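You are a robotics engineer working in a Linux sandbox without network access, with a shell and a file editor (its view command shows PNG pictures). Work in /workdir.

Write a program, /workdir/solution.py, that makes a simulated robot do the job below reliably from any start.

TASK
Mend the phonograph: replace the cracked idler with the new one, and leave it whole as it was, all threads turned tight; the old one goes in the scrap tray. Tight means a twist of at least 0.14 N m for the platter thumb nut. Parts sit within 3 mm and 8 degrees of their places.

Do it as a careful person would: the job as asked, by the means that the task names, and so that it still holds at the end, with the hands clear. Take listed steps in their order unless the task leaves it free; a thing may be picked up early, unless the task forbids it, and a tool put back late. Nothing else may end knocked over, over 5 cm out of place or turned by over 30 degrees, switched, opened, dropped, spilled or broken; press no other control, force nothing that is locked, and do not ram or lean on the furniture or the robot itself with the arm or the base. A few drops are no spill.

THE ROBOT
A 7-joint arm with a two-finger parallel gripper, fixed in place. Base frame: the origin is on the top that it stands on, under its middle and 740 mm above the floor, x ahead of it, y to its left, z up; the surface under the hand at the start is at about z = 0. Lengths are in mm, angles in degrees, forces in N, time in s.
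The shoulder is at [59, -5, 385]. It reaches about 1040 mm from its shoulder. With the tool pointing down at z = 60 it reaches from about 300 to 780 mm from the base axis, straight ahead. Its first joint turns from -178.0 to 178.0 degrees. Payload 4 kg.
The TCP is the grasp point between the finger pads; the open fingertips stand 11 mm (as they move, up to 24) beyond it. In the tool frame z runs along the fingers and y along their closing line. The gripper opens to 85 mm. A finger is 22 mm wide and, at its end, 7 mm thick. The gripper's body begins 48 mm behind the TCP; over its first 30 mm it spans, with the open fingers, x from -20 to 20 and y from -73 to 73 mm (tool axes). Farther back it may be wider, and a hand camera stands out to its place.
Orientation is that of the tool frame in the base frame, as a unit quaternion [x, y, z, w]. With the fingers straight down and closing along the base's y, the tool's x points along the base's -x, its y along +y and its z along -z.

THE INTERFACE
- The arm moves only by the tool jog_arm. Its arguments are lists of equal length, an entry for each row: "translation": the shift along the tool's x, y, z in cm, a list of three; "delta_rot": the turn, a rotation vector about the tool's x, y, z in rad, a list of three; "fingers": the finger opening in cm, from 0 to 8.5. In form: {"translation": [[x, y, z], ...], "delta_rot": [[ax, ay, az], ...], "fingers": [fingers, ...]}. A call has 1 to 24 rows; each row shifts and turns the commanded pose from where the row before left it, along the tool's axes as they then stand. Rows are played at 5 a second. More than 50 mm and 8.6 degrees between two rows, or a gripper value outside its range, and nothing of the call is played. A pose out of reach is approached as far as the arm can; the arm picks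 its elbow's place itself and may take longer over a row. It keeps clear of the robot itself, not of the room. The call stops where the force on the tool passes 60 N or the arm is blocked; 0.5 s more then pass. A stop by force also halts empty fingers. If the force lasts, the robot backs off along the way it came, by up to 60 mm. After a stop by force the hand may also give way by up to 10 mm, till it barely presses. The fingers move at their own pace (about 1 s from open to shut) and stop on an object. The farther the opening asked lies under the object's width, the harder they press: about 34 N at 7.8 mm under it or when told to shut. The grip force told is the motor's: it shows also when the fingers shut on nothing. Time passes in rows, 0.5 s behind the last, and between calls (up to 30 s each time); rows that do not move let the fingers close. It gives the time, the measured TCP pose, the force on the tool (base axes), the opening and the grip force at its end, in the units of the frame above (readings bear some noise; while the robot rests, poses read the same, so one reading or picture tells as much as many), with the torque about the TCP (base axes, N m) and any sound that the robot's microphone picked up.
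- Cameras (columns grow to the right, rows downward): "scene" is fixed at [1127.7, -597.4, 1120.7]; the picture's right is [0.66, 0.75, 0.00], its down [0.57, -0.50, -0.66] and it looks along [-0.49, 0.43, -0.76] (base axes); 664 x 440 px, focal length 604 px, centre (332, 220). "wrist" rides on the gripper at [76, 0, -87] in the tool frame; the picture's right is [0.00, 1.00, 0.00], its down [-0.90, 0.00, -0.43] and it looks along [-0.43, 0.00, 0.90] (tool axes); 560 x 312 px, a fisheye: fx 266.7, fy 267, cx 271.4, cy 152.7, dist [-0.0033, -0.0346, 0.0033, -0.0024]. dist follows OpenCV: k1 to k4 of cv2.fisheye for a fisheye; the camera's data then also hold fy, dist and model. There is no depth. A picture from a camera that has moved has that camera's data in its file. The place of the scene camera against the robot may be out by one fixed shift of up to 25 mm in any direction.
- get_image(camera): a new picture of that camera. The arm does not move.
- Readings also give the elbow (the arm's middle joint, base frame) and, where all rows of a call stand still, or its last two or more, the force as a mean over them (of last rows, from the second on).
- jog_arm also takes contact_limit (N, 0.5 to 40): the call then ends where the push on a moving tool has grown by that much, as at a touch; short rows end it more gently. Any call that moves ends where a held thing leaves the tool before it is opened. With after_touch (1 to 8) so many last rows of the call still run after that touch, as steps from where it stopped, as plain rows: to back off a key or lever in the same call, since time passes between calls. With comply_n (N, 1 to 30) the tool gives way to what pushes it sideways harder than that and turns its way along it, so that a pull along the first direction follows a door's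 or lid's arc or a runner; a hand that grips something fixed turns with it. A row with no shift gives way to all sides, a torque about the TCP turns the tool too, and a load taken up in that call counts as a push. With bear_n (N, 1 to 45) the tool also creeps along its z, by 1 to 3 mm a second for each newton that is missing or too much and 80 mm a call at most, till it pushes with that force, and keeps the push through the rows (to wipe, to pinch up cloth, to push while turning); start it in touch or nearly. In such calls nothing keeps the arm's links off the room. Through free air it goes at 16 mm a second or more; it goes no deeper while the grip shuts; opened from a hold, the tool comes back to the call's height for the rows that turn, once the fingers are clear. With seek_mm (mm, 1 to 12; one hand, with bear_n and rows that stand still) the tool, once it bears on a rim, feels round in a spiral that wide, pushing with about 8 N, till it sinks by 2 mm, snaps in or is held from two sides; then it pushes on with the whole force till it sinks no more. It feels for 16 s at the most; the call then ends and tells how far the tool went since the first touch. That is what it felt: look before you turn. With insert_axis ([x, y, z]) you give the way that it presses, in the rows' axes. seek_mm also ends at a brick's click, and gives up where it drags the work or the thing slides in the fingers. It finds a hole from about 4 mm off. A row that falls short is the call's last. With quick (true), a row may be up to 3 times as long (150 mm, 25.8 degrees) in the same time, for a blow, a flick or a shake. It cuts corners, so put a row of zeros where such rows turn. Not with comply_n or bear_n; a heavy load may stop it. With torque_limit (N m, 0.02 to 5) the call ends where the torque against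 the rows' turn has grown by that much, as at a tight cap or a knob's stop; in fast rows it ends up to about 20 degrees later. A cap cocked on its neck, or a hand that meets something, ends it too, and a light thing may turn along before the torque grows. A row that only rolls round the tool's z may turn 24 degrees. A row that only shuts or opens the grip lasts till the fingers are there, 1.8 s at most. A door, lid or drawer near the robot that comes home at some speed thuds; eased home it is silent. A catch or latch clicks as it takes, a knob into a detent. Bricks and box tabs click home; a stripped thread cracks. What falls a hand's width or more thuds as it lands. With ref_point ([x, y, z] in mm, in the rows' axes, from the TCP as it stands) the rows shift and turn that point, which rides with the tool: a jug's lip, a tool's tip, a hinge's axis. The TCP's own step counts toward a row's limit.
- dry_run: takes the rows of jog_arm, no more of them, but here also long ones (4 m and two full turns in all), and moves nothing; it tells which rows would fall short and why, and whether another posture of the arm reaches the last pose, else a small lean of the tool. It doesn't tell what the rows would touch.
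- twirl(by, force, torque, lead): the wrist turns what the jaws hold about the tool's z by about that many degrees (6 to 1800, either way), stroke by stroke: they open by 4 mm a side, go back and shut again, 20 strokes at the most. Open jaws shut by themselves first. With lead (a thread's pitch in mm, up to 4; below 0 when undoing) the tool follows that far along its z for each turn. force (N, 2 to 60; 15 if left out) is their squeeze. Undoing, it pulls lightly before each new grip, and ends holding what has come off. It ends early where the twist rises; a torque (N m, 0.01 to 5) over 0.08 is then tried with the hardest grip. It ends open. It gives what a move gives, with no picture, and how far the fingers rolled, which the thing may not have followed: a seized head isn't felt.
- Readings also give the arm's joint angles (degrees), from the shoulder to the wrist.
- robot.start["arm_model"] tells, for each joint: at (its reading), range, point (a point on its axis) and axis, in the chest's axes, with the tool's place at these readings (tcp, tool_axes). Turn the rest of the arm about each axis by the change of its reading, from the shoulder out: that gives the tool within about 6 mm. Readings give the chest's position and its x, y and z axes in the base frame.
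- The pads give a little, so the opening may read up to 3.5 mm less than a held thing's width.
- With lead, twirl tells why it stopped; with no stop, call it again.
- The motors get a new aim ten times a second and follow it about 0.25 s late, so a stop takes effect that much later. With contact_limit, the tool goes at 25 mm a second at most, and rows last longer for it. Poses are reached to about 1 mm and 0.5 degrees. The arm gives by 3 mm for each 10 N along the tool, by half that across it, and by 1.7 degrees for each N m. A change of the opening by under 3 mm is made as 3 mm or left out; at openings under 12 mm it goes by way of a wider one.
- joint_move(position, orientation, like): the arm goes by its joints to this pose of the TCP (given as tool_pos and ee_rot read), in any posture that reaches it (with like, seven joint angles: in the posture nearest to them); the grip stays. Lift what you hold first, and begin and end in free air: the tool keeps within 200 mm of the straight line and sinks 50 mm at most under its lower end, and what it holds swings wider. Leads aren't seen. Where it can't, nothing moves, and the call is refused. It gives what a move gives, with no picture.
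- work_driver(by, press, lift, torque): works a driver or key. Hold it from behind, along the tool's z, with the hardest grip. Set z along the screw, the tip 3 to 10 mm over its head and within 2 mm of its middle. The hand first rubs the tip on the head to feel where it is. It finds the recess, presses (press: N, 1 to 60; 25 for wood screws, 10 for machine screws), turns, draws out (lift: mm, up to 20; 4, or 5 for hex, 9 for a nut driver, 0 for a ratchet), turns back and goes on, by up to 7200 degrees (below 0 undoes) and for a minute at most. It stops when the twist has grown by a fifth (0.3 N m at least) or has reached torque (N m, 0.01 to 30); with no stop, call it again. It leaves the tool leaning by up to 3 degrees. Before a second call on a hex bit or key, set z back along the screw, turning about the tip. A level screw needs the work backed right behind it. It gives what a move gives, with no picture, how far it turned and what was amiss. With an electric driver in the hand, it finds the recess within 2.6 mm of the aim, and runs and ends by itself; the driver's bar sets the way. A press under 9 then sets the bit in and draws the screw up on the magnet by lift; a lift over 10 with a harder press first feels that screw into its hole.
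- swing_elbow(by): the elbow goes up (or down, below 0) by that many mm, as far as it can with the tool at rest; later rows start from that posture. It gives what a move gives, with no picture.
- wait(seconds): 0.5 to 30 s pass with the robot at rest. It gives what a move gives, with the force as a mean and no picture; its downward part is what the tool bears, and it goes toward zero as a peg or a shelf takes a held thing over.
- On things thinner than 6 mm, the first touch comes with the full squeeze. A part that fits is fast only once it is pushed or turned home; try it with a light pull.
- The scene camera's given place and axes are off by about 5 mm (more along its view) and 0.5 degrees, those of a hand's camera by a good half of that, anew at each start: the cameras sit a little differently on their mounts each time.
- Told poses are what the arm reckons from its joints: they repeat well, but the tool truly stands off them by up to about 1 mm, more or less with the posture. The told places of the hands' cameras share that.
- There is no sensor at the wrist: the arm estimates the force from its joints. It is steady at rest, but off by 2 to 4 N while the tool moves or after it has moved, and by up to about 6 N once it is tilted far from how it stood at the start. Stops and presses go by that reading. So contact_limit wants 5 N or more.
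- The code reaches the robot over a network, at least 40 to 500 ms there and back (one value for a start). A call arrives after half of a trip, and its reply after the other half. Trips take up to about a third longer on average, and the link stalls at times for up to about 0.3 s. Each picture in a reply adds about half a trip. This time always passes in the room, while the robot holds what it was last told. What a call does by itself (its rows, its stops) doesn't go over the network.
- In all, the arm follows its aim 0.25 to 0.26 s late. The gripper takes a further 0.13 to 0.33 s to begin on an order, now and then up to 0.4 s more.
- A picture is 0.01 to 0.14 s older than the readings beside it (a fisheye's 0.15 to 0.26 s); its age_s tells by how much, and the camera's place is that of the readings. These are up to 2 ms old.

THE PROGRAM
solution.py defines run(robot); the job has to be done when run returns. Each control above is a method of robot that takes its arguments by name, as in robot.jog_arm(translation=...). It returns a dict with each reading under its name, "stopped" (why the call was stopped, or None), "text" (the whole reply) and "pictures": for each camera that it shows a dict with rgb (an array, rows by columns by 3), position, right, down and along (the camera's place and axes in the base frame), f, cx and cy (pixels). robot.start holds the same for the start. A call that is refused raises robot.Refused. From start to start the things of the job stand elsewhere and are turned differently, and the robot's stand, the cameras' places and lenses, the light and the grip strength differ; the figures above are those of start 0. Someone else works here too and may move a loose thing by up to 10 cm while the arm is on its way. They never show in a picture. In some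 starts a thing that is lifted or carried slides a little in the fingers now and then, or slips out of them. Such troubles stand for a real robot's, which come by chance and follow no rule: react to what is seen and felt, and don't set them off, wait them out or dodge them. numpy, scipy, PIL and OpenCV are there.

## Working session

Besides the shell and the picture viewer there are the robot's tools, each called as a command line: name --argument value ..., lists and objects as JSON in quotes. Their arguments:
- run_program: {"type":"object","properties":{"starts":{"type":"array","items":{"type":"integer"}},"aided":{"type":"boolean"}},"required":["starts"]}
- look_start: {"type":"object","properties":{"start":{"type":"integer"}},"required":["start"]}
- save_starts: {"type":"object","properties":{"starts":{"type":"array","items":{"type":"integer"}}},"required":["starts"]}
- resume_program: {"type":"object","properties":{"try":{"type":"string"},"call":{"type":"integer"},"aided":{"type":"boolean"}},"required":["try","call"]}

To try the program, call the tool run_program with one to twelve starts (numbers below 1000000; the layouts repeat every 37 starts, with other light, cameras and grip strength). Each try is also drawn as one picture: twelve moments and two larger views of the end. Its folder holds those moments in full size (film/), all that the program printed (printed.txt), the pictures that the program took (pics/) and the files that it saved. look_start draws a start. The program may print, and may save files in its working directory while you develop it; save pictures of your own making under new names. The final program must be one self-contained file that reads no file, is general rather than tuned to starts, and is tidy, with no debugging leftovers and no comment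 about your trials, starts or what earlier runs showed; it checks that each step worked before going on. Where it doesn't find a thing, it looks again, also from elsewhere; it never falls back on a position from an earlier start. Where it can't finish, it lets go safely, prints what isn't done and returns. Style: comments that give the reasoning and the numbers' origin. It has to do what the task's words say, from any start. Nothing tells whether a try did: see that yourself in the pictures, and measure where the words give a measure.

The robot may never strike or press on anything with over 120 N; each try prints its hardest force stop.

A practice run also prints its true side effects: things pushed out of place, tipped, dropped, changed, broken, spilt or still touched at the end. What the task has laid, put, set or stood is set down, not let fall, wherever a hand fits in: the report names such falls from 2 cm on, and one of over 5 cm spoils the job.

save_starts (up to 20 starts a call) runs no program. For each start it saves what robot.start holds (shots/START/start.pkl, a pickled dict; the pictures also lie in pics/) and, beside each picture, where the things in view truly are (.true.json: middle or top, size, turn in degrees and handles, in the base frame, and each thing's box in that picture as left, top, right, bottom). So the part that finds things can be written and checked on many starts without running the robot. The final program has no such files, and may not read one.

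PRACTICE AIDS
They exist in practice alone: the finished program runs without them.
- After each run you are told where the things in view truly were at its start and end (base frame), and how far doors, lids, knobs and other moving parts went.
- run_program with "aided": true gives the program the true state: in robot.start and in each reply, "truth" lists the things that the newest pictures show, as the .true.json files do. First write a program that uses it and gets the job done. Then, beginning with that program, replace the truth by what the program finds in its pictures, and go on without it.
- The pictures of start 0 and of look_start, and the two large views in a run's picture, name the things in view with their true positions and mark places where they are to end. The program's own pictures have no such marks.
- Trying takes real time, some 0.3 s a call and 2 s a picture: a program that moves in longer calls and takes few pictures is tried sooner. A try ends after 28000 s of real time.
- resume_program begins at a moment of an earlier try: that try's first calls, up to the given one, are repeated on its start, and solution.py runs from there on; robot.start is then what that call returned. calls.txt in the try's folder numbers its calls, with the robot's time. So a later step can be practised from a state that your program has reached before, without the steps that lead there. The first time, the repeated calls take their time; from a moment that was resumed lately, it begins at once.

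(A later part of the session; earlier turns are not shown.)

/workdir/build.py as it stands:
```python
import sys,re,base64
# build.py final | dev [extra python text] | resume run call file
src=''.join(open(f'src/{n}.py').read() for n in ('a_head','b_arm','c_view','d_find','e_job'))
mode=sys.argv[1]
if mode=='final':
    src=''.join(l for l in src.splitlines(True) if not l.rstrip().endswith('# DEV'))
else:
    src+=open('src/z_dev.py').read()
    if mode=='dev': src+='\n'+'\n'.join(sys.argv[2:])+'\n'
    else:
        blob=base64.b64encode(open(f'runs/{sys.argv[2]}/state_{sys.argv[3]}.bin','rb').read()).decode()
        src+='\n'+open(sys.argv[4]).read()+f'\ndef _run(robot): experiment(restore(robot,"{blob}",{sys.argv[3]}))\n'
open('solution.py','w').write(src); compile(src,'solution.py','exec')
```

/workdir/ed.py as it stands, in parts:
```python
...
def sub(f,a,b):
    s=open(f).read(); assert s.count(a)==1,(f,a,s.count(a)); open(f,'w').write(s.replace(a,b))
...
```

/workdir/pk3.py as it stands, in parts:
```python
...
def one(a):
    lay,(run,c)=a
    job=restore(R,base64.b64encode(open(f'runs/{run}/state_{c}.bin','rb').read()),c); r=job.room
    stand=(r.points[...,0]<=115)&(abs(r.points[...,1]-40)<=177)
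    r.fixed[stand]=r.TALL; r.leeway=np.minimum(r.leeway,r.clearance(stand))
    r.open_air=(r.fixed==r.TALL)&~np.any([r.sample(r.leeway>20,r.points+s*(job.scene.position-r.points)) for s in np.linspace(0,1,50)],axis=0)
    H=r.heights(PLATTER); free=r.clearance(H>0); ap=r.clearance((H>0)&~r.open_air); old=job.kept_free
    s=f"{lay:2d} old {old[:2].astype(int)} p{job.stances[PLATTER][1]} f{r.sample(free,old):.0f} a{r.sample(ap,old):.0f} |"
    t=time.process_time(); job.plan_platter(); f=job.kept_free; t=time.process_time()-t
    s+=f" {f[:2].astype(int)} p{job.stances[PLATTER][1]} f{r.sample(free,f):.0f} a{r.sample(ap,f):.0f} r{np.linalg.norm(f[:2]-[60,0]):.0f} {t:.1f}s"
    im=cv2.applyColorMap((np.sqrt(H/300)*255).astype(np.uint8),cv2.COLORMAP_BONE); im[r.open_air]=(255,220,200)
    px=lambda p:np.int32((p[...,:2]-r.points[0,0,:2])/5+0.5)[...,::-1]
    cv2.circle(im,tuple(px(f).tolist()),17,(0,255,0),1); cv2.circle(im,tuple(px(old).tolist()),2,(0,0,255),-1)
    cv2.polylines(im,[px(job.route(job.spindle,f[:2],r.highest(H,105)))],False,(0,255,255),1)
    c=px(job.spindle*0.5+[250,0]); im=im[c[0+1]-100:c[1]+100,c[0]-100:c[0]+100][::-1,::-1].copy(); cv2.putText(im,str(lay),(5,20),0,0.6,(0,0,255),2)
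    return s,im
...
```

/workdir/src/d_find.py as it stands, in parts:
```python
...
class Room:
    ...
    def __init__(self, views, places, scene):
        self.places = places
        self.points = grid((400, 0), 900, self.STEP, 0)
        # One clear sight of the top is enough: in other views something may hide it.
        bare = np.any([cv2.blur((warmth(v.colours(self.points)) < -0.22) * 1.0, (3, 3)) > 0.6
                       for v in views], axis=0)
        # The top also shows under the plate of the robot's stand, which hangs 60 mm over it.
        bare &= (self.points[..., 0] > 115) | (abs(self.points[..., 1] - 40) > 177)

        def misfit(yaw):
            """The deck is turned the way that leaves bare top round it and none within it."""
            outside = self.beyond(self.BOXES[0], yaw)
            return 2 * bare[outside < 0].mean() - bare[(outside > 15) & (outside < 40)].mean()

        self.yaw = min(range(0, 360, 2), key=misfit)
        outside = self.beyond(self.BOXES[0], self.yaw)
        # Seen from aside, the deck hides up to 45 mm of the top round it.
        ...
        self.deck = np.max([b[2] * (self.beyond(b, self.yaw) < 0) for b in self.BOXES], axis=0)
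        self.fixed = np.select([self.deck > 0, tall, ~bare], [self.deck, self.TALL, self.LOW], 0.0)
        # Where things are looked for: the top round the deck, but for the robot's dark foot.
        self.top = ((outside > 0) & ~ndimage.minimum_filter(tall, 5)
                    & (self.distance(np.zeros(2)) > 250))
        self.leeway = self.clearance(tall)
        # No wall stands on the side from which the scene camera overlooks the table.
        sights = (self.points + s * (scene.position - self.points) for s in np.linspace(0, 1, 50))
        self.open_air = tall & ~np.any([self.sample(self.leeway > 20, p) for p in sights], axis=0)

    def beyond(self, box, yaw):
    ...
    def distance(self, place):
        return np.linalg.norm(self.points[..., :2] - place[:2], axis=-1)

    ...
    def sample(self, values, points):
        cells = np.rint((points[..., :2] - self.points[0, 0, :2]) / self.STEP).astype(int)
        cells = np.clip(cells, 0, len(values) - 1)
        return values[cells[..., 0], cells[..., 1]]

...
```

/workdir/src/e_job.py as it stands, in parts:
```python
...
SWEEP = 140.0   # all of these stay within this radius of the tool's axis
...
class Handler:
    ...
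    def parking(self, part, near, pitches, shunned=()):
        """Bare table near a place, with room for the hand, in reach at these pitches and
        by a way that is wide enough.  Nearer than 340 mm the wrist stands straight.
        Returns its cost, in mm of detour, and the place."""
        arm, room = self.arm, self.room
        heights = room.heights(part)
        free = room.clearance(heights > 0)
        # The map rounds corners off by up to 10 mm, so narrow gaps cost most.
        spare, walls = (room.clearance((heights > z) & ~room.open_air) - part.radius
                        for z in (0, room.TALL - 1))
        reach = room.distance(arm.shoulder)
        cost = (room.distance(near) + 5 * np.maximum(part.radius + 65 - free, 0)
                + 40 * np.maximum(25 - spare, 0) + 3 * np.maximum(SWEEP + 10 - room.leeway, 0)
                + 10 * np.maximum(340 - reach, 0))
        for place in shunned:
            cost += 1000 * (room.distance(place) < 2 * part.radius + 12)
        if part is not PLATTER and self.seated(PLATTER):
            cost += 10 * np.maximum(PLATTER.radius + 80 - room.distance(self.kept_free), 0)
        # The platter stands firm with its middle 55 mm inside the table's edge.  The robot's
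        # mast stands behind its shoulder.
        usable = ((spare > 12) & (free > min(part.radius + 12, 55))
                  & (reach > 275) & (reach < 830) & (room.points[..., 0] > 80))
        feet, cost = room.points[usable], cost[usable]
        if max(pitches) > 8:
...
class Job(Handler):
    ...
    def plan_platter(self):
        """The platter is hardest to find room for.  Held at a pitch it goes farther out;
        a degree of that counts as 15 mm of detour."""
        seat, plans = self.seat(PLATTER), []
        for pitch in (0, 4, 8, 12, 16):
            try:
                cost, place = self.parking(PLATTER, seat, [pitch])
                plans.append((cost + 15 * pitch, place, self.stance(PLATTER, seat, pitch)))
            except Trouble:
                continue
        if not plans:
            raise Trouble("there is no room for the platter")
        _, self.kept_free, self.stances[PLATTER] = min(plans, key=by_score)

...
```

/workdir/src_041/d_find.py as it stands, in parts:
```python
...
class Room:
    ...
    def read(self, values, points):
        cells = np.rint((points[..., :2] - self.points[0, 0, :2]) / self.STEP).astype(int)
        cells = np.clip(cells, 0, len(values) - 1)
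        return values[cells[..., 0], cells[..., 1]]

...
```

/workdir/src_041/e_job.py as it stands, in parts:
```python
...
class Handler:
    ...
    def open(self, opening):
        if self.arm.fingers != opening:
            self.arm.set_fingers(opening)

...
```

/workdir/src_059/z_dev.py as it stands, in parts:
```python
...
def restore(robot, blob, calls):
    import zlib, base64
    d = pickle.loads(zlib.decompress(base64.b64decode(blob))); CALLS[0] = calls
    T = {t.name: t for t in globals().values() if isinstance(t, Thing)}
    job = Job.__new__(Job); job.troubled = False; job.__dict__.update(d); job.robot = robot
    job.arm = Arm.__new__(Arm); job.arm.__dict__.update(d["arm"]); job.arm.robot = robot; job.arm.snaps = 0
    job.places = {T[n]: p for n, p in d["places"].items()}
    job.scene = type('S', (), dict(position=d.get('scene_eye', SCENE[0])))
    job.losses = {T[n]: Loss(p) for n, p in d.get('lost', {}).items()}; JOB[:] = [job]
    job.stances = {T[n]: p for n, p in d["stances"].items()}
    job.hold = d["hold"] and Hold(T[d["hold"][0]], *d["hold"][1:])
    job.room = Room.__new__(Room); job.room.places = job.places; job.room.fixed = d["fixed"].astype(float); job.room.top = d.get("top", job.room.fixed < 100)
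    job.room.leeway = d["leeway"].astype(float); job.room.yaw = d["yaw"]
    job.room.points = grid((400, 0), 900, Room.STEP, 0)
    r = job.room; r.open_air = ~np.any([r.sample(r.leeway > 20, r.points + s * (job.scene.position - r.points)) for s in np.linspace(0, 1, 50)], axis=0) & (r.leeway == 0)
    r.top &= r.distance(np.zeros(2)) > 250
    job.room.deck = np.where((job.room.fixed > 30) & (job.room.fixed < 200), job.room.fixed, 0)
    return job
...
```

View /workdir/m.png

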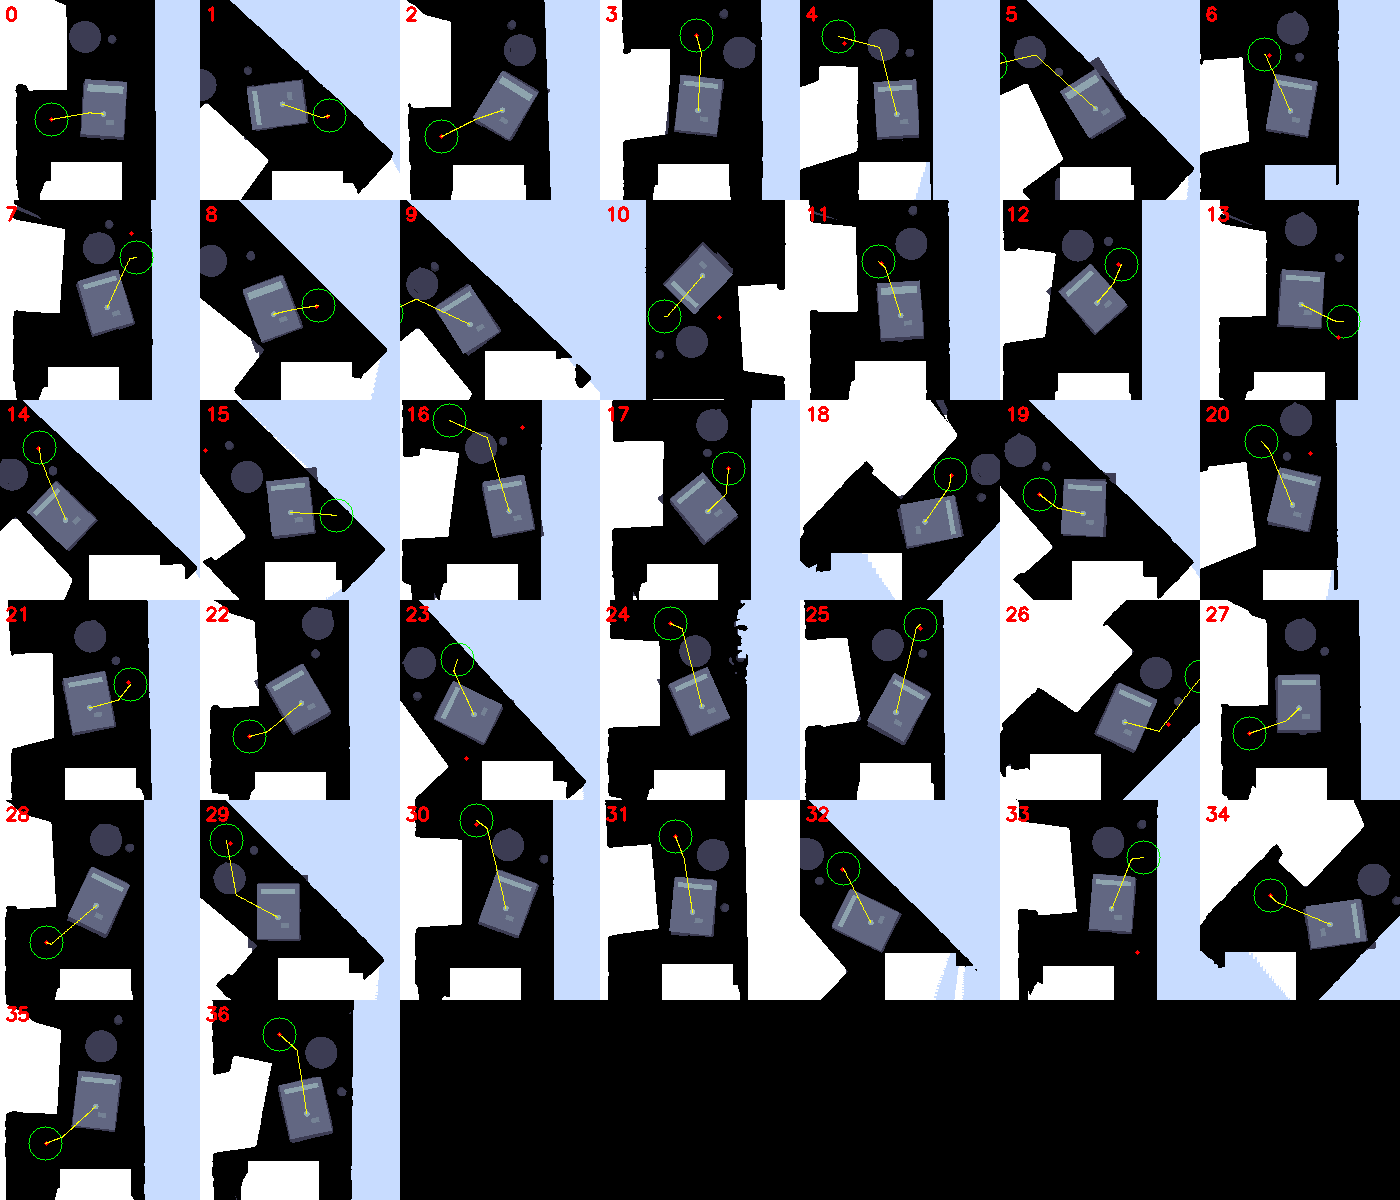

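```bash
cd /workdir && python - <<'E'
from ed import *
sub(D,'''        bare &= (self.points[..., 0] > 115) | (abs(self.points[..., 1] - 40) > 177)
''','''        stand = (self.points[..., 0] <= 115) & (abs(self.points[..., 1] - 40) <= 177)
        bare &= ~stand
''')
sub(D,'''        self.open_air = tall & ~np.any([self.sample(self.leeway > 20, p) for p in sights], axis=0)
''','''        behind = np.any([self.sample(self.leeway > 20, p) for p in sights], axis=0)
        self.open_air = tall & ~behind & ~stand
''')
sub(J,'''        # The map rounds corners off by up to 10 mm, so narrow gaps cost most.
''','')
sub(J,'''        cost = (room.distance(near) + 5 * np.maximum(part.radius + 65 - free, 0)
                + 40 * np.maximum(25 - spare, 0) + 3 * np.maximum(SWEEP + 10 - room.leeway, 0)
                + 10 * np.maximum(340 - reach, 0))
''','''        cost = (room.distance(near) + 5 * np.maximum(part.radius + 65 - free, 0)
                + 3 * np.maximum(SWEEP + 10 - room.leeway, 0) + 10 * np.maximum(340 - reach, 0))
        # The last resorts: a narrow gap (the map rounds corners off by 10 mm), or an overhang.
        cost += 40 * np.maximum(20 - spare, 0) + 20 * np.maximum(part.radius - free, 0)
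''')
sub(J,'a degree of that counts as 15 mm of detour','a degree of that counts as 30 mm of detour')
sub(J,'cost + 15 * pitch','cost + 30 * pitch')
sub('src/z_dev.py','''    r.top &= r.distance''','''    r.open_air &= ~((r.points[..., 0] <= 115) & (abs(r.points[..., 1] - 40) <= 177))
    r.top &= r.distance''')
E
sed -i 's/for s in np.linspace(0,1,50)\],axis=0)$/for s in np.linspace(0,1,50)],axis=0)\&~stand/' pk3.py; OMP_NUM_THREADS=1 python pk3.py | awk '{printf "%s\n",$0}' | sed 's/  */ /g'
```

```text
 0 old [330 215] p0 f150 a150 | [330 215] p0 f150 a150 r345 0.4s
 1 old [390 -60] p0 f100 a100 | [395 -65] p0 f96 a105 r341 0.4s
 2 old [260 275] p0 f150 a150 | [260 275] p0 f150 a150 r340 0.4s
 3 old [760 25] p0 f150 a150 | [760 25] p0 f150 a150 r700 0.4s
 4 old [710 290] p0 f115 a115 | [710 290] p0 f115 a115 r712 0.4s
 5 old [595 535] p8 f114 a114 | [595 535] p8 f114 a114 r757 0.5s
 6 old [665 195] p0 f99 a99 | [670 215] p0 f110 a110 r647 0.7s
 7 old [ 785 -200] p8 f100 a101 | [ 665 -220] p0 f85 a107 r644 2.7s
 8 old [395 40] p0 f98 a98 | [400 35] p0 f96 a105 r342 0.4s
 9 old [305 670] p0 f124 a124 | [305 670] p0 f124 a124 r713 0.4s
10 old [ 525 -115] p0 f103 a103 | [530 155] p0 f100 a106 r495 0.4s
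11 old [605 85] p0 f100 a100 | [610 95] p0 f105 a105 r558 2.7s
12 old [660 -85] p0 f103 a103 | [660 -90] p0 f105 a105 r607 0.4s
13 old [ 290 -205] p0 f99 a99 | [ 310 -220] p0 f85 a104 r333 3.9s
14 old [650 470] p8 f110 a110 | [650 470] p8 f110 a110 r754 0.4s
15 old [675 515] p16 f102 a102 | [ 315 -135] p0 f85 a105 r289 1.0s
16 old [ 800 -160] p8 f97 a97 | [ 665 -170] p0 f85 a105 r628 0.6s
17 old [ 595 -190] p0 f110 a110 | [ 595 -190] p0 f110 a110 r568 0.4s
18 old [ 505 -385] p0 f100 a100 | [ 510 -380] p0 f103 a103 r589 2.0s
19 old [450 380] p0 f120 a120 | [450 380] p0 f120 a120 r545 0.4s
20 old [700 -20] p0 f100 a100 | [705 -35] p0 f105 a105 r646 0.4s
21 old [ 545 -100] p0 f102 a102 | [ 535 -105] p0 f100 a105 r486 1.3s
22 old [295 245] p0 f150 a150 | [295 245] p0 f150 a150 r339 0.4s
23 old [130 295] p0 f81 a81 | [615 350] p0 f74 a100 r656 0.4s
24 old [850 135] p16 f108 a108 | [850 130] p16 f106 a106 r801 8.5s
25 old [790 -85] p4 f105 a105 | [790 -85] p4 f105 a105 r735 7.2s
26 old [ 265 -475] p0 f98 a98 | [ 260 -480] p0 f96 a105 r520 0.5s
27 old [290 250] p0 f140 a140 | [290 250] p0 f140 a140 r340 0.4s
28 old [250 285] p0 f152 a152 | [250 285] p0 f152 a152 r343 0.4s
29 old [690 455] p12 f97 a97 | [705 475] p16 f110 a110 r801 0.4s
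30 old [835 85] p12 f110 a110 | [835 85] p12 f110 a110 r780 1.8s
31 old [755 150] p0 f130 a130 | [755 150] p0 f130 a130 r711 0.6s
32 old [535 430] p0 f107 a107 | [535 430] p0 f107 a107 r641 0.4s
33 old [ 185 -255] p0 f100 a100 | [ 655 -270] p0 f85 a100 r653 0.5s
34 old [400 -10] p0 f150 a150 | [400 -10] p0 f150 a150 r340 0.4s
35 old [245 285] p0 f148 a148 | [245 290] p0 f150 a150 r344 0.4s
36 old [750 60] p0 f150 a150 | [750 60] p0 f150 a150 r693 0.4s
```

```bash
cd /workdir && python build.py final && wc -l solution.py && grep -nE "\blog\(|mark\(|keep\(|traceback|DEV" solution.py | grep -v "np.log" ; awk 'length>100' solution.py | wc -l; python -c "import ast;ast.parse(open('solution.py').read())"; python -m pyflakes solution.py
```

```text
1919 solution.py
903:    def find_mark(self, views, part, near, within):
942:            score, foot = self.find_mark(views, thing, near, within)
0
python3.13: No module named pyflakes
```

```bash
cd /workdir && sed -n 1,420p solution.py
```

```text
"""Replace the cracked idler of a phonograph.

The thumb nut, the platter and the idler's cap come off in turn and are parked on the table.
The cracked idler goes in the scrap tray.  The new one, the cap, the platter and the nut go on,
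and the nut is turned tight.

First the hand camera is calibrated on the platter's mat and the table is mapped.  A part is
measured again just before it is taken, since someone may have moved it; one that is gone, or
has slipped out of the fingers, is searched for and set upright.  Each step checks its outcome
by sight, touch or sound, and is begun again if it has failed.

Lengths are in mm, angles in degrees and forces in N, all in the base frame, with the table at
z = 0.  A thing's place is that of its foot, the middle of its underside.  The sizes and colours
of the things were measured in pictures and by touch; the hand's are from the robot's data.
"""

from dataclasses import dataclass, field

import cv2
import numpy as np
from scipy import ndimage, optimize
from scipy.spatial.transform import Rotation as Rot

OPEN = 85.0     # the gripper's full opening
UP = np.array([0, 0, 1.0])


class Trouble(Exception):
    """A step that did not work."""


class OutOfReach(Trouble):
    """No stance of the arm gets at a part."""

# ------------------------------------------------------------------- the arm

def unit(degrees):
    return np.array([np.cos(np.radians(degrees)), np.sin(np.radians(degrees))])


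def bearing(v):
    return np.degrees(np.arctan2(v[..., 1], v[..., 0]))


def wrap(degrees):
    return (degrees + 180) % 360 - 180


def at(xy, z):
    return np.array([xy[0], xy[1], z], float)


def tool_frame(heading, pitch=0.0):
    """Fingers down, the camera on the side of `heading`.  `pitch` swings the
    fingertips to that side about the closing line, which stays level: a part
    taken at some pitch stays upright at any heading while the pitch is kept."""
    return Rot.from_euler("ZYX", [heading, -pitch, 180], degrees=True).as_matrix()


def split_frame(frame):
    """A tool frame as a heading and a lean (a level rotation vector)."""
    axis = np.cross([0, 0, -1.0], frame[:, 2])
    size = np.linalg.norm(axis)
    lean = axis * (np.arctan2(size, -frame[2, 2]) / max(size, 1e-9))
    return bearing(Rot.from_rotvec(-lean).apply(frame[:, 0])), lean


def tip_reach(opening):
    """How far the fingertips stand beyond the TCP, measured by touching the table."""
    return float(np.interp(opening, [0, 16, 28, 44, 60, 85], [24.2, 24.4, 23.7, 21.9, 18.9, 11]))


class Arm:
    """Moves in the base frame.  Rows add to the commanded pose, not to the measured
    one (which scatters round it by 0.3 mm), so the commanded pose is kept here."""

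    def __init__(self, robot):
        self.robot = robot
        self.reply = robot.start
        self.fingers = OPEN
        self.snaps = 0      # how many the microphone has heard
        model = robot.start["arm_model"]
        joints = np.array(model["point"])
        self.shoulder = at(joints[0], joints[1][2]) + robot.start["chest position"]
        self.hand_length = np.linalg.norm(joints[5] - model["tcp"])
        upper, fore = np.linalg.norm(joints[3] - joints[1]), np.linalg.norm(joints[5] - joints[3])
        # Shoulder-to-wrist spans with the elbow 22 degrees from straight and 2 from folded.
        bends = np.radians([model["range"][3][1] - 2, 22])
        self.spans = np.sqrt(upper ** 2 + fore ** 2 + 2 * upper * fore * np.cos(bends))
        self.resync()

    pos = property(lambda self: np.array(self.reply["tool_pos"], float))
    frame = property(lambda self: Rot.from_quat(self.reply["ee_rot"]).as_matrix())
    force = property(lambda self: np.array(self.reply["wrist_force"], float))
    twist = property(lambda self: self.reply["moment"][2])
    width = property(lambda self: self.reply["grip_width"])

    def resync(self):
        self.aim, self.aim_frame = self.pos, self.frame

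    def outward(self, xy):
        return bearing(xy[..., :2] - self.shoulder[:2])

    def wrist_roll(self):
        """The heading counted from outward, on the same turn as the last joint."""
        last_joint = self.reply["joint angles"][6]
        roll = split_frame(self.aim_frame)[0] - self.outward(self.aim)
        return last_joint + wrap(roll - last_joint)

    def reaches(self, point, heading, pitch):
        wrist = point - self.hand_length * tool_frame(heading, pitch)[:, 2]
        return self.spans[0] <= np.linalg.norm(wrist - self.shoulder) <= self.spans[1]

    def twisted(self):
        """The plain posture has the elbow up, and joints 3 and 5 within 85 degrees at any
        roll of the hand.  The arm may start in another one, or get there through the
        straight wrist that it has close to its base; it then runs into joint limits."""
        joints = self.reply["joint angles"]
        return max(abs(joints[2]), abs(joints[4])) > 95

    def unfold(self, point):
        """Go by the joints to a point high over the table, into the plain posture.  The
        robot does not find that for every pose, so several rolls are tried."""
        azimuth = self.outward(point)
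        for roll in (-90, 0, 90, -45, 45):
            try:
                self.reply = self.robot.joint_move(
                    position=point.tolist(), like=[azimuth, 25, 0, 95, 0, 60, roll],
                    orientation=Rot.from_matrix(tool_frame(azimuth + roll)).as_quat().tolist())
            except self.robot.Refused:
                continue
            self.resync()
            if not self.twisted() and not self.reply["stopped"]:
                return
        raise Trouble("the arm does not get into its plain posture")

    def follow(self, points, heading=None, pitch=0.0, step=40.0, rest=0, **options):
        """Go along a polyline in rows of `step` mm while turning evenly to heading and pitch
        (no heading: keep the frame), then stand for `rest` rows.  Returns False where the
        robot cut the move short."""
        points = np.vstack([self.aim, points])
        along = np.r_[0, np.cumsum(np.linalg.norm(np.diff(points, axis=0), axis=1))]
        first, lean = split_frame(self.aim_frame)
        turn, swing = 0.0, np.zeros(3)
        if heading is not None:
            # The last joint has +-175 degrees about "camera outward": turn the way
            # that keeps it in there, which is not always the shorter one.
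            azimuth = self.outward(points[-1])
            turn = (wrap(heading - azimuth) - self.wrist_roll()
                    + wrap(azimuth - self.outward(points[0])))
            swing = split_frame(tool_frame(heading, pitch))[1] - lean
        # A row may turn 8.6 degrees at most.
        angle = abs(turn) + np.degrees(np.linalg.norm(swing))
        count = int(max(1, np.ceil(along[-1] / step), np.ceil(angle / 8)))
        shares = np.r_[np.linspace(0, 1, count + 1), np.ones(rest)]
        path = np.array([np.interp(shares * along[-1], along, c) for c in points.T]).T
        frames = [Rot.from_rotvec(lean + s * swing).as_matrix() @ tool_frame(first + s * turn)
                  for s in shares]
        for begin in range(0, len(shares) - 1, 24):
            rows = range(begin, min(begin + 24, len(shares) - 1))
            self.reply = self.robot.jog_arm(
                translation=[(frames[i].T @ (path[i + 1] - path[i]) / 10).tolist() for i in rows],
                delta_rot=[Rot.from_matrix(frames[i].T @ frames[i + 1]).as_rotvec().tolist()
                           for i in rows],
                fingers=[self.fingers / 10] * len(rows), **options)
            self.snaps += "heard: snap" in self.reply["text"]
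            if self.reply["stopped"] or "out of reach" in self.reply["text"]:
                self.resync()
                return False
        self.aim, self.aim_frame = path[-1], frames[-1]
        return True

    def move(self, points, heading=None, pitch=0.0, **options):
        """A move through free air.  There the measured pose tells of the commanded
        one, so part of the gap is booked against the command: this wears off the
        error that each resync brings in."""
        if not self.follow(points, heading, pitch, **options):
            raise Trouble(f"a move fell short: {self.reply['stopped'] or 'out of reach'}")
        self.aim = self.aim + 0.4 * (self.pos - self.aim)
        gap = Rot.from_matrix(self.frame @ self.aim_frame.T).as_rotvec()
        self.aim_frame = Rot.from_rotvec(0.4 * gap).as_matrix() @ self.aim_frame

    def swing_elbow(self, by):
        self.reply = self.robot.swing_elbow(by=by)
        self.resync()

    def raise_elbow(self):
        """The robot shares each roll of the hand with the elbow, which so drifts sideways,
        towards shelves that no camera sees.  It is at its highest with joint 3 at zero."""
        if abs(self.reply["joint angles"][2]) > 20:
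            self.swing_elbow(300)

    def set_fingers(self, opening):
        self.fingers = opening
        self.follow(self.aim, rest=1)

    def roll_to(self, roll, step=20.0):
        """Turn the upright hand on the spot; such rows may turn up to 24 degrees."""
        turn = np.radians(self.wrist_roll() - roll)
        count = int(abs(turn) / np.radians(step)) + 1
        for rows in np.array_split(range(count), count // 25 + 1):
            self.reply = self.robot.jog_arm(
                translation=[[0, 0, 0]] * len(rows), delta_rot=[[0, 0, turn / count]] * len(rows),
                fingers=[self.fingers / 10] * len(rows))
            if self.reply["stopped"]:
                self.resync()
                raise Trouble(f"a turn fell short: {self.reply['stopped']}")
        self.aim_frame = self.aim_frame @ Rot.from_euler("z", turn).as_matrix()


# ------------------------------------------------------------------ pictures

class View:
    """A picture and its camera.  `mount` corrects the told pose by a shift (mm) and a
    turn (rad) in the camera's own axes, `gains` take out the colour cast, and `hand`
    (TCP, tool frame, opening) tells what the fingers hide."""

    def __init__(self, picture, mount=np.zeros(6), gains=np.ones(3), hand=None):
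        self.lens, self.gains, self.hand = picture, gains, hand
        self.told_position = np.array(picture["position"], float)
        self.told_axes = np.array([picture[k] for k in ("right", "down", "along")], float)
        self.rgb = np.asarray(picture["rgb"], np.float32)
        self.set_mount(mount)

    def set_mount(self, mount):
        self.position = self.told_position + mount[:3] @ self.told_axes
        self.axes = Rot.from_rotvec(mount[3:]).as_matrix() @ self.told_axes

    def behind_fingers(self, points):
        """Whether a line of sight meets the palm, a finger (11 mm either side of the
        tool's middle) or the links that slope back from it.  The margins are 3 mm."""
        tcp, frame, opening = self.hand
        eye, rays = (self.position - tcp) @ frame, (points - self.position) @ frame
        hidden = np.zeros(points.shape[:-1], bool)
        for x in (11, 4, -4, -11):
            share = (x - eye[0]) / np.minimum(rays[..., 0], -1e-6)
            aside = np.abs(eye[1] + share * rays[..., 1]) - opening / 2
            z = eye[2] + share * rays[..., 2]
            finger = (aside > -3) & (z < tip_reach(opening) + 3 - 1.2 * np.maximum(aside - 12, 0))
            hidden |= (share < 1) & (finger | (z < -35))
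        return hidden

    def colours(self, points):
        """RGB at a 2-D array of base-frame points; NaN where they are out of sight."""
        lens = self.lens
        q = (points - self.position) @ self.axes.T
        off_axis = np.hypot(q[..., 0], q[..., 1]) + 1e-9
        angle = np.arctan2(off_axis, q[..., 2])
        if "dist" in lens:
            scale = angle * np.polyval([*lens["dist"][::-1], 1], angle ** 2) / off_axis
        else:
            scale = 1 / np.maximum(q[..., 2], 1e-6)
        # The told centre counts from a pixel's corner, the array from its middle.
        u = lens["f"] * scale * q[..., 0] + lens["cx"] - 0.5
        v = lens.get("fy", lens["f"]) * scale * q[..., 1] + lens["cy"] - 0.5
        rows, columns = self.rgb.shape[:2]
        # The fisheye's image circle ends 63 degrees off its axis.
        seen = (angle < np.radians(61)) & (u > 1) & (u < columns - 2) & (v > 1) & (v < rows - 2)
        if self.hand:
            seen &= ~self.behind_fingers(points)
        rgb = cv2.remap(self.rgb, u.astype(np.float32), v.astype(np.float32), cv2.INTER_CUBIC)
        # Glare has lost the colour cast, so the gains fade out there.  A few grey levels
        # are added so that grain in the dark does not pass for colour.
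        gains = 1 + (self.gains - 1) * (1 - glare(rgb)[..., None])
        return np.where(seen[..., None], np.maximum(rgb, 0) * gains + 5, np.nan)


# Colours are told by logarithms of ratios, which do not change with the light's strength.

def lightness(rgb):
    return np.log(rgb.mean(-1))


def darkness(rgb):
    return -lightness(rgb)


def warmth(rgb):
    """With the platter's mat taken as grey: table -0.3 to -0.5, steel and the black
    hand -0.15 to 0, the deck's plate 0.1, brass and the tray over 0.5."""
    return np.log(rgb[..., 0] / rgb[..., 2])


def redness(rgb):
    return np.log(rgb[..., 0] / rgb[..., 1])


def yellowness(rgb):
    """Over 0.3 for the tray, also where it glares; under 0.15 for wood and the plate."""
    return np.log(rgb[..., 1] ** 2 / (rgb[..., 0] * rgb[..., 2]))


def goldness(rgb):
    return warmth(rgb) + yellowness(rgb)


def blueness(rgb):
    """The blue light alone: in it steel outshines the cream plate even where both glare."""
    return np.log(rgb[..., 2])


def glare(rgb):
    return ramp(np.minimum(rgb[..., 0], rgb[..., 1]), 225, 250)


def ramp(values, low, high):
    return np.clip((values - low) / (high - low), 0, 1)


def grid(centre, half, step, z):
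    """Points of a level square round `centre`; the first index runs along x."""
    ticks = np.arange(-half, half + step / 2, step)
    x, y = np.meshgrid(centre[0] + ticks, centre[1] + ticks, indexing="ij")
    return np.stack([x, y, np.full_like(x, z, float)], -1)


def ring_mean(values, inner, outer, step):
    """The mean over a ring round each cell; NaN where under 60 % of it is in view."""
    reach = np.arange(-int(outer / step), int(outer / step) + 1) * step
    radius = np.hypot(*np.meshgrid(reach, reach))
    ring = ((radius >= inner) & (radius <= outer)).astype(np.float32)
    total, share = (cv2.filter2D(v.astype(np.float32), -1, ring / ring.sum(),
                                 borderType=cv2.BORDER_CONSTANT)
                    for v in (np.nan_to_num(values), np.isfinite(values)))
    return np.where(share > 0.6, total / np.maximum(share, 0.6), np.nan)


def overlay(views, feature, points, hides=lambda eye, points: False):
    """A feature's mean over the views that show a point, two at least.  What lies at the
    points' height stays sharp in it, and all else is blurred."""
    values = np.array([np.where(hides(view.position, points), np.nan, feature(view.colours(points)))
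                       for view in views])
    count = np.isfinite(values).sum(0)
    return np.where(count > 1, np.nansum(values, 0) / np.maximum(count, 1), np.nan)


@dataclass(frozen=True)
class Mark:
    """What shows a small part on any ground: at `height` over its foot, `feature` falls
    from radius `inner` to `outer` all round.  `contrast` lies between the least fall on
    the part and the greatest on other things; `plain` asks for an even top as well."""
    feature: object
    height: float
    inner: float
    outer: float
    contrast: float
    plain: float = 0.0

    def scores(self, views, feet, step, hides):
        """Over 1 where the part stands.  Two of 16 directions may be hidden."""
        mean = overlay(views, self.feature, feet + self.height * UP, hides)
        mean = cv2.GaussianBlur(mean, (3, 3), 0.6)
        inside, outside = (
            np.array([ndimage.shift(mean, radius / step * unit(angle), order=1, cval=np.nan)
                      for angle in np.arange(0, 360, 22.5)])
            for radius in (self.inner, self.outer))
        fall = np.sort(np.nan_to_num(inside - outside), axis=0)[2]
        return np.nan_to_num(fall / (self.contrast + self.plain * inside.std(0)))


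@dataclass(frozen=True)
class Rim:
    """A level circle on a part, across which `feature` falls going outward.  It shows
    between the angles `arc`, counted either way from the side that faces the camera."""
    radius: float
    height: float
    feature: object
    arc: tuple = (0, 180)

    def edges(self, view, foot, window, axis=UP):
        """Outward normals, and how far along each the steepest fall lies (NaN: none)."""
        angles = np.arange(-178, 180, 4)
        angles = angles[(abs(angles) >= self.arc[0]) & (abs(angles) <= self.arc[1])]
        normals = unit(angles + bearing(view.position - foot)).T
        normals = Rot.align_vectors([axis], [UP])[0].apply(np.c_[normals, np.zeros(len(angles))])
        offsets, step = np.linspace(-window, window, 41, retstep=True)
        points = foot + self.height * axis + normals[:, None] * (self.radius + offsets)[:, None]
        profile = self.feature(view.colours(points))
        seen = np.isfinite(profile).all(1)
        if not seen.any():
            return normals[seen], np.zeros(0)
        fall = -ndimage.gaussian_filter1d(profile[seen], max(1, 0.5 / step), order=1,
                                          mode="nearest")
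        # A parabola through three samples places the peak; under 0.03 per mm it is grain.
        peak = fall.argmax(1)
        inner = np.clip(peak, 1, 39)
        before, top, after = (fall[np.arange(len(fall)), inner + k] for k in (-1, 0, 1))
        found = offsets[inner] + step * (before - after) / (2 * (before - 2 * top + after) - 1e-9)
        return normals[seen], np.where((peak == inner) & (top > 0.03 * step), found, np.nan)


def fit_rims(view, rims, foot):
    """The place of a part, refined on its rims, and the share of them that it explains
    to within 0.5 mm, which is about a pixel from the hover."""
    foot = np.array(foot, float)
    for window in (max(4.0, rims[0].radius / 7), 3.0, 2.0):
        normals, offsets = map(np.concatenate, zip(*(r.edges(view, foot, window) for r in rims)))
        found = np.isfinite(offsets)
        if found.sum() < 20:
            return foot, 0.0
        # Blur moves an edge the same way all round, so a common growth is fitted too.
        model = np.c_[normals[found, :2], np.ones(found.sum())]
        fit = optimize.least_squares(lambda x: np.r_[model @ x - offsets[found], x[2]],
                                     np.zeros(3), loss="cauchy", f_scale=window / 8)
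        foot[:2] += fit.x[:2]
    return foot, np.sum(np.abs(fit.fun[:-1]) < 0.5) / len(offsets)


def fit_circle(eyes, rays, radius, middle, axis, scale):
    """The circle of that radius which these lines of sight graze: its middle, its axis,
    and the spokes from the middle to where the lines meet its plane."""
    def spokes(x):
        normal = np.r_[x[3:], 1]
        return eyes + rays * ((x[:3] - eyes) @ normal / (rays @ normal))[:, None] - x[:3]

    x = optimize.least_squares(lambda x: np.r_[np.linalg.norm(spokes(x), axis=1) - radius, x[3:]],
                               np.r_[middle, axis[:2] / axis[2]], loss="cauchy", f_scale=scale,
                               x_scale=[1, 1, 1, 0.02, 0.02]).x
    return x[:3], np.r_[x[3:], 1] / np.linalg.norm(np.r_[x[3:], 1]), spokes(x)
```

run_program --starts '[118,124,126,127,134,103,107,232,98,99,100,101]'

```text
start 118: the program ran to its end; ended at 671 s after 306 calls; force stops 0; side effects: none; picture: runs/061_start118/film.png
truly, at the start (base frame, mm): phonograph deck middle [444.0, -70.0, 61.0], turned 18.0 degrees; new idler middle [833.0, -90.0, 6.0], turned 24.0 degrees; phonograph platter middle [416.0, -79.0, 87.0], turned 18.0 degrees; platter thumb nut middle [416.0, -79.0, 120.0], turned 18.0 degrees; scrap tray top [716.0, -37.0, 4.0], turned -4.0 degrees
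truly, at the end (base frame, mm): phonograph deck middle [444.0, -70.0, 61.0], turned 18.0 degrees; phonograph platter middle [415.0, -79.0, 87.0], turned 17.0 degrees; platter thumb nut middle [416.0, -79.0, 120.0], turned 87.0 degrees; cracked idler middle [728.0, -38.0, 10.0], turned 112.0 degrees; scrap tray top [717.0, -37.0, 4.0], turned -4.0 degrees; scrap tray middle [717.0, -37.0, 11.0], turned -4.0 degrees; phonograph leaflet middle [604.0, 242.0, 133.0], turned -4.0 degrees
The phonograph is mended.

start 124: the program ran to its end; ended at 622 s after 298 calls; force stops 0; side effects: none; picture: runs/061_start124/film.png
truly, at the start (base frame, mm): phonograph deck middle [485.0, -20.0, 61.0], turned -3.0 degrees; new idler middle [690.0, -208.0, 6.0], turned -45.0 degrees; phonograph platter middle [455.0, -18.0, 87.0], turned -3.0 degrees; platter thumb nut middle [455.0, -18.0, 120.0], turned -3.0 degrees; scrap tray top [833.0, -14.0, 4.0], turned 27.0 degrees
truly, at the end (base frame, mm): phonograph deck middle [485.0, -19.0, 61.0], turned -3.0 degrees; phonograph platter middle [456.0, -18.0, 87.0], turned -4.0 degrees; platter thumb nut middle [456.0, -18.0, 120.0], turned 71.0 degrees; cracked idler middle [834.0, -13.0, 10.0], turned 115.0 degrees; scrap tray top [833.0, -14.0, 4.0], turned 27.0 degrees; phonograph leaflet middle [606.0, 253.0, 133.0], turned 0.0 degrees; scrap tray middle [833.0, -14.0, 11.0], turned 27.0 degrees
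The phonograph is mended.

start 126: the program ran to its end; ended at 663 s after 312 calls; force stops 0; side effects: none; picture: runs/061_start126/film.png
truly, at the start (base frame, mm): phonograph deck middle [394.0, 91.0, 61.0], turned 8.0 degrees; new idler middle [699.0, 393.0, 6.0], turned -122.0 degrees; phonograph platter middle [364.0, 87.0, 87.0], turned 8.0 degrees; platter thumb nut middle [364.0, 87.0, 120.0], turned 8.0 degrees; scrap tray top [545.0, 305.0, 4.0], turned 142.0 degrees; phonograph leaflet middle [354.0, 509.0, 133.0], turned 36.0 degrees; scrap tray middle [545.0, 305.0, 11.0], turned 142.0 degrees
truly, at the end (base frame, mm): phonograph deck middle [394.0, 91.0, 61.0], turned 7.0 degrees; phonograph platter middle [364.0, 87.0, 87.0], turned 8.0 degrees; platter thumb nut middle [364.0, 87.0, 120.0], turned 81.0 degrees; cracked idler middle [544.0, 307.0, 10.0], turned 178.0 degrees; scrap tray top [545.0, 305.0, 4.0], turned 142.0 degrees; scrap tray middle [545.0, 305.0, 11.0], turned 142.0 degrees; phonograph leaflet middle [354.0, 509.0, 133.0], turned 36.0 degrees
The phonograph is mended.

start 127: the program ran to its end; ended at 585 s after 304 calls; force stops 0; side effects: none; picture: runs/061_start127/film.png
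truly, at the start (base frame, mm): phonograph deck middle [411.0, -87.0, 61.0], turned 12.0 degrees; new idler middle [733.0, -63.0, 6.0], turned -115.0 degrees; phonograph platter middle [382.0, -94.0, 87.0], turned 12.0 degrees; platter thumb nut middle [382.0, -94.0, 120.0], turned 12.0 degrees; scrap tray top [704.0, 52.0, 4.0], turned -11.0 degrees
truly, at the end (base frame, mm): phonograph deck middle [410.0, -87.0, 61.0], turned 12.0 degrees; phonograph platter middle [381.0, -93.0, 87.0], turned 11.0 degrees; platter thumb nut middle [381.0, -93.0, 120.0], turned 87.0 degrees; cracked idler middle [701.0, 52.0, 10.0], turned 120.0 degrees; scrap tray top [704.0, 52.0, 4.0], turned -11.0 degrees; phonograph leaflet middle [474.0, 279.0, 133.0], turned -7.0 degrees; scrap tray middle [704.0, 52.0, 11.0], turned -11.0 degrees
The phonograph is mended.

start 134: the program ran to its end; ended at 567 s after 304 calls; force stops 0; side effects: none; picture: runs/061_start134/film.png
truly, at the start (base frame, mm): phonograph deck middle [363.0, 285.0, 61.0], turned 64.0 degrees; new idler middle [439.0, 541.0, 6.0], turned 44.0 degrees; phonograph platter middle [350.0, 258.0, 87.0], turned 64.0 degrees; platter thumb nut middle [350.0, 258.0, 120.0], turned 64.0 degrees; scrap tray top [600.0, 539.0, 4.0], turned 59.0 degrees; phonograph leaflet middle [197.0, 574.0, 133.0], turned 39.0 degrees
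truly, at the end (base frame, mm): phonograph deck middle [360.0, 284.0, 61.0], turned 63.0 degrees; phonograph platter middle [346.0, 257.0, 87.0], turned 67.0 degrees; platter thumb nut middle [346.0, 257.0, 120.0], turned 142.0 degrees; cracked idler middle [601.0, 538.0, 10.0], turned 174.0 degrees; scrap tray top [600.0, 539.0, 4.0], turned 59.0 degrees; phonograph leaflet middle [197.0, 574.0, 133.0], turned 39.0 degrees
The phonograph is mended.

start 103: the program ran to its end; ended at 687 s after 301 calls; force stops 0; side effects: none; picture: runs/061_start103/film.png
truly, at the start (base frame, mm): phonograph deck middle [350.0, 218.0, 61.0], turned -1.0 degrees; new idler middle [656.0, 338.0, 6.0], turned 108.0 degrees; phonograph platter middle [320.0, 218.0, 87.0], turned -1.0 degrees; platter thumb nut middle [320.0, 218.0, 120.0], turned -1.0 degrees; scrap tray top [517.0, 464.0, 4.0], turned 49.0 degrees; scrap tray middle [517.0, 464.0, 11.0], turned 49.0 degrees; phonograph leaflet middle [242.0, 547.0, 133.0], turned 50.0 degrees
truly, at the end (base frame, mm): phonograph deck middle [350.0, 217.0, 61.0], turned -1.0 degrees; phonograph platter middle [320.0, 218.0, 87.0], turned 0.0 degrees; platter thumb nut middle [320.0, 218.0, 120.0], turned 73.0 degrees; cracked idler middle [515.0, 463.0, 10.0], turned -169.0 degrees; scrap tray top [517.0, 464.0, 4.0], turned 49.0 degrees; phonograph leaflet middle [242.0, 547.0, 133.0], turned 50.0 degrees; scrap tray middle [517.0, 464.0, 11.0], turned 49.0 degrees
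The phonograph is mended.

start 107: the program ran to its end; ended at 564 s after 305 calls; force stops 0; side effects: none; picture: runs/061_start107/film.png
truly, at the start (base frame, mm): phonograph deck middle [434.0, -128.0, 61.0], turned -4.0 degrees; new idler middle [826.0, -277.0, 6.0], turned 162.0 degrees; phonograph platter middle [404.0, -126.0, 87.0], turned -4.0 degrees; platter thumb nut middle [404.0, -126.0, 120.0], turned -4.0 degrees; scrap tray top [741.0, -109.0, 4.0], turned -89.0 degrees; phonograph leaflet middle [589.0, 164.0, 133.0], turned 5.0 degrees; scrap tray middle [741.0, -109.0, 11.0], turned -89.0 degrees
truly, at the end (base frame, mm): phonograph deck middle [434.0, -128.0, 61.0], turned -4.0 degrees; phonograph platter middle [404.0, -126.0, 87.0], turned -8.0 degrees; platter thumb nut middle [404.0, -126.0, 120.0], turned 62.0 degrees; cracked idler middle [738.0, -109.0, 10.0], turned 136.0 degrees; scrap tray top [741.0, -109.0, 4.0], turned -89.0 degrees; phonograph leaflet middle [589.0, 164.0, 133.0], turned 5.0 degrees; scrap tray middle [741.0, -109.0, 11.0], turned -89.0 degrees
The phonograph is mended.

start 232: the program ran to its end; ended at 634 s after 318 calls; force stops 0; side effects: none; picture: runs/061_start232/film.png
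truly, at the start (base frame, mm): phonograph deck middle [712.0, -11.0, 61.0], turned 138.0 degrees; new idler middle [341.0, 183.0, 6.0], turned -93.0 degrees; phonograph platter middle [734.0, -31.0, 87.0], turned 138.0 degrees; platter thumb nut middle [734.0, -31.0, 120.0], turned 138.0 degrees; scrap tray top [403.0, 21.0, 4.0], turned 2.0 degrees; scrap tray middle [403.0, 21.0, 11.0], turned 2.0 degrees
truly, at the end (base frame, mm): phonograph deck middle [712.0, -11.0, 61.0], turned 138.0 degrees; phonograph platter middle [734.0, -31.0, 87.0], turned 143.0 degrees; platter thumb nut middle [734.0, -31.0, 120.0], turned -151.0 degrees; cracked idler middle [402.0, 21.0, 10.0], turned 133.0 degrees; scrap tray top [403.0, 21.0, 4.0], turned 2.0 degrees; phonograph leaflet middle [477.0, -316.0, 133.0], turned -176.0 degrees; scrap tray middle [403.0, 21.0, 11.0], turned 2.0 degrees
The phonograph is mended.

start 98: the program ran to its end; ended at 644 s after 303 calls; force stops 0; side effects: none; picture: runs/061_start98/film.png
truly, at the start (base frame, mm): phonograph deck middle [463.0, -9.0, 61.0], turned 25.0 degrees; new idler middle [685.0, -215.0, 6.0], turned -117.0 degrees; phonograph platter middle [436.0, -22.0, 87.0], turned 25.0 degrees; platter thumb nut middle [436.0, -22.0, 120.0], turned 25.0 degrees; scrap tray top [711.0, 10.0, 4.0], turned -101.0 degrees; scrap tray middle [711.0, 10.0, 11.0], turned -101.0 degrees; phonograph leaflet middle [546.0, 282.0, 133.0], turned 1.0 degrees
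truly, at the end (base frame, mm): phonograph deck middle [463.0, -9.0, 61.0], turned 25.0 degrees; phonograph platter middle [436.0, -22.0, 87.0], turned 26.0 degrees; platter thumb nut middle [436.0, -22.0, 120.0], turned 97.0 degrees; cracked idler middle [710.0, 12.0, 10.0], turned 100.0 degrees; scrap tray top [711.0, 10.0, 4.0], turned -101.0 degrees; phonograph leaflet middle [546.0, 282.0, 133.0], turned 1.0 degrees; scrap tray middle [711.0, 10.0, 11.0], turned -101.0 degrees
The phonograph is mended.

start 99: the program ran to its end; ended at 574 s after 301 calls; force stops 0; side effects: none; picture: runs/061_start99/film.png
truly, at the start (base frame, mm): phonograph deck middle [397.0, 23.0, 61.0], turned -28.0 degrees; new idler middle [665.0, -98.0, 6.0], turned 30.0 degrees; phonograph platter middle [370.0, 37.0, 87.0], turned -28.0 degrees; platter thumb nut middle [370.0, 37.0, 120.0], turned -28.0 degrees; scrap tray top [710.0, 75.0, 4.0], turned 14.0 degrees; phonograph leaflet middle [525.0, 341.0, 133.0], turned 9.0 degrees
truly, at the end (base frame, mm): phonograph deck middle [397.0, 23.0, 61.0], turned -28.0 degrees; phonograph platter middle [370.0, 37.0, 87.0], turned -29.0 degrees; platter thumb nut middle [370.0, 37.0, 120.0], turned 50.0 degrees; cracked idler middle [710.0, 76.0, 10.0], turned 46.0 degrees; scrap tray top [711.0, 75.0, 4.0], turned 14.0 degrees; phonograph leaflet middle [525.0, 341.0, 133.0], turned 9.0 degrees; scrap tray middle [711.0, 75.0, 11.0], turned 14.0 degrees
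The phonograph is mended.

start 100: the program ran to its end; ended at 612 s after 310 calls; force stops 0; side effects: none; picture: runs/061_start100/film.png
truly, at the start (base frame, mm): phonograph deck middle [305.0, -268.0, 61.0], turned -24.0 degrees; new idler middle [382.0, -525.0, 6.0], turned 169.0 degrees; phonograph platter middle [277.0, -256.0, 87.0], turned -24.0 degrees; platter thumb nut middle [277.0, -256.0, 120.0], turned -24.0 degrees; scrap tray top [528.0, -416.0, 4.0], turned -13.0 degrees; phonograph leaflet middle [544.0, -90.0, 133.0], turned -43.0 degrees
truly, at the end (base frame, mm): phonograph deck middle [305.0, -268.0, 61.0], turned -24.0 degrees; phonograph platter middle [277.0, -256.0, 87.0], turned -23.0 degrees; platter thumb nut middle [277.0, -255.0, 120.0], turned 58.0 degrees; cracked idler middle [526.0, -416.0, 10.0], turned 88.0 degrees; scrap tray top [528.0, -416.0, 4.0], turned -13.0 degrees; phonograph leaflet middle [544.0, -90.0, 133.0], turned -43.0 degrees; scrap tray middle [528.0, -416.0, 11.0], turned -13.0 degrees
The phonograph is mended.

start 101: the program ran to its end; ended at 564 s after 299 calls; force stops 0; side effects: none; picture: runs/061_start101/film.png
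truly, at the start (base frame, mm): phonograph deck middle [447.0, 2.0, 61.0], turned 1.0 degrees; new idler middle [698.0, -129.0, 6.0], turned -26.0 degrees; phonograph platter middle [417.0, 2.0, 87.0], turned 1.0 degrees; platter thumb nut middle [417.0, 2.0, 120.0], turned 1.0 degrees; scrap tray top [784.0, -10.0, 4.0], turned -159.0 degrees
truly, at the end (base frame, mm): phonograph deck middle [446.0, 2.0, 61.0], turned 1.0 degrees; phonograph platter middle [417.0, 1.0, 87.0], turned -1.0 degrees; platter thumb nut middle [416.0, 2.0, 120.0], turned 75.0 degrees; cracked idler middle [785.0, -10.0, 10.0], turned 145.0 degrees; scrap tray top [785.0, -10.0, 4.0], turned -159.0 degrees; phonograph leaflet middle [643.0, 254.0, 133.0], turned 1.0 degrees; scrap tray middle [785.0, -10.0, 11.0], turned -159.0 degrees
The phonograph is mended.
```

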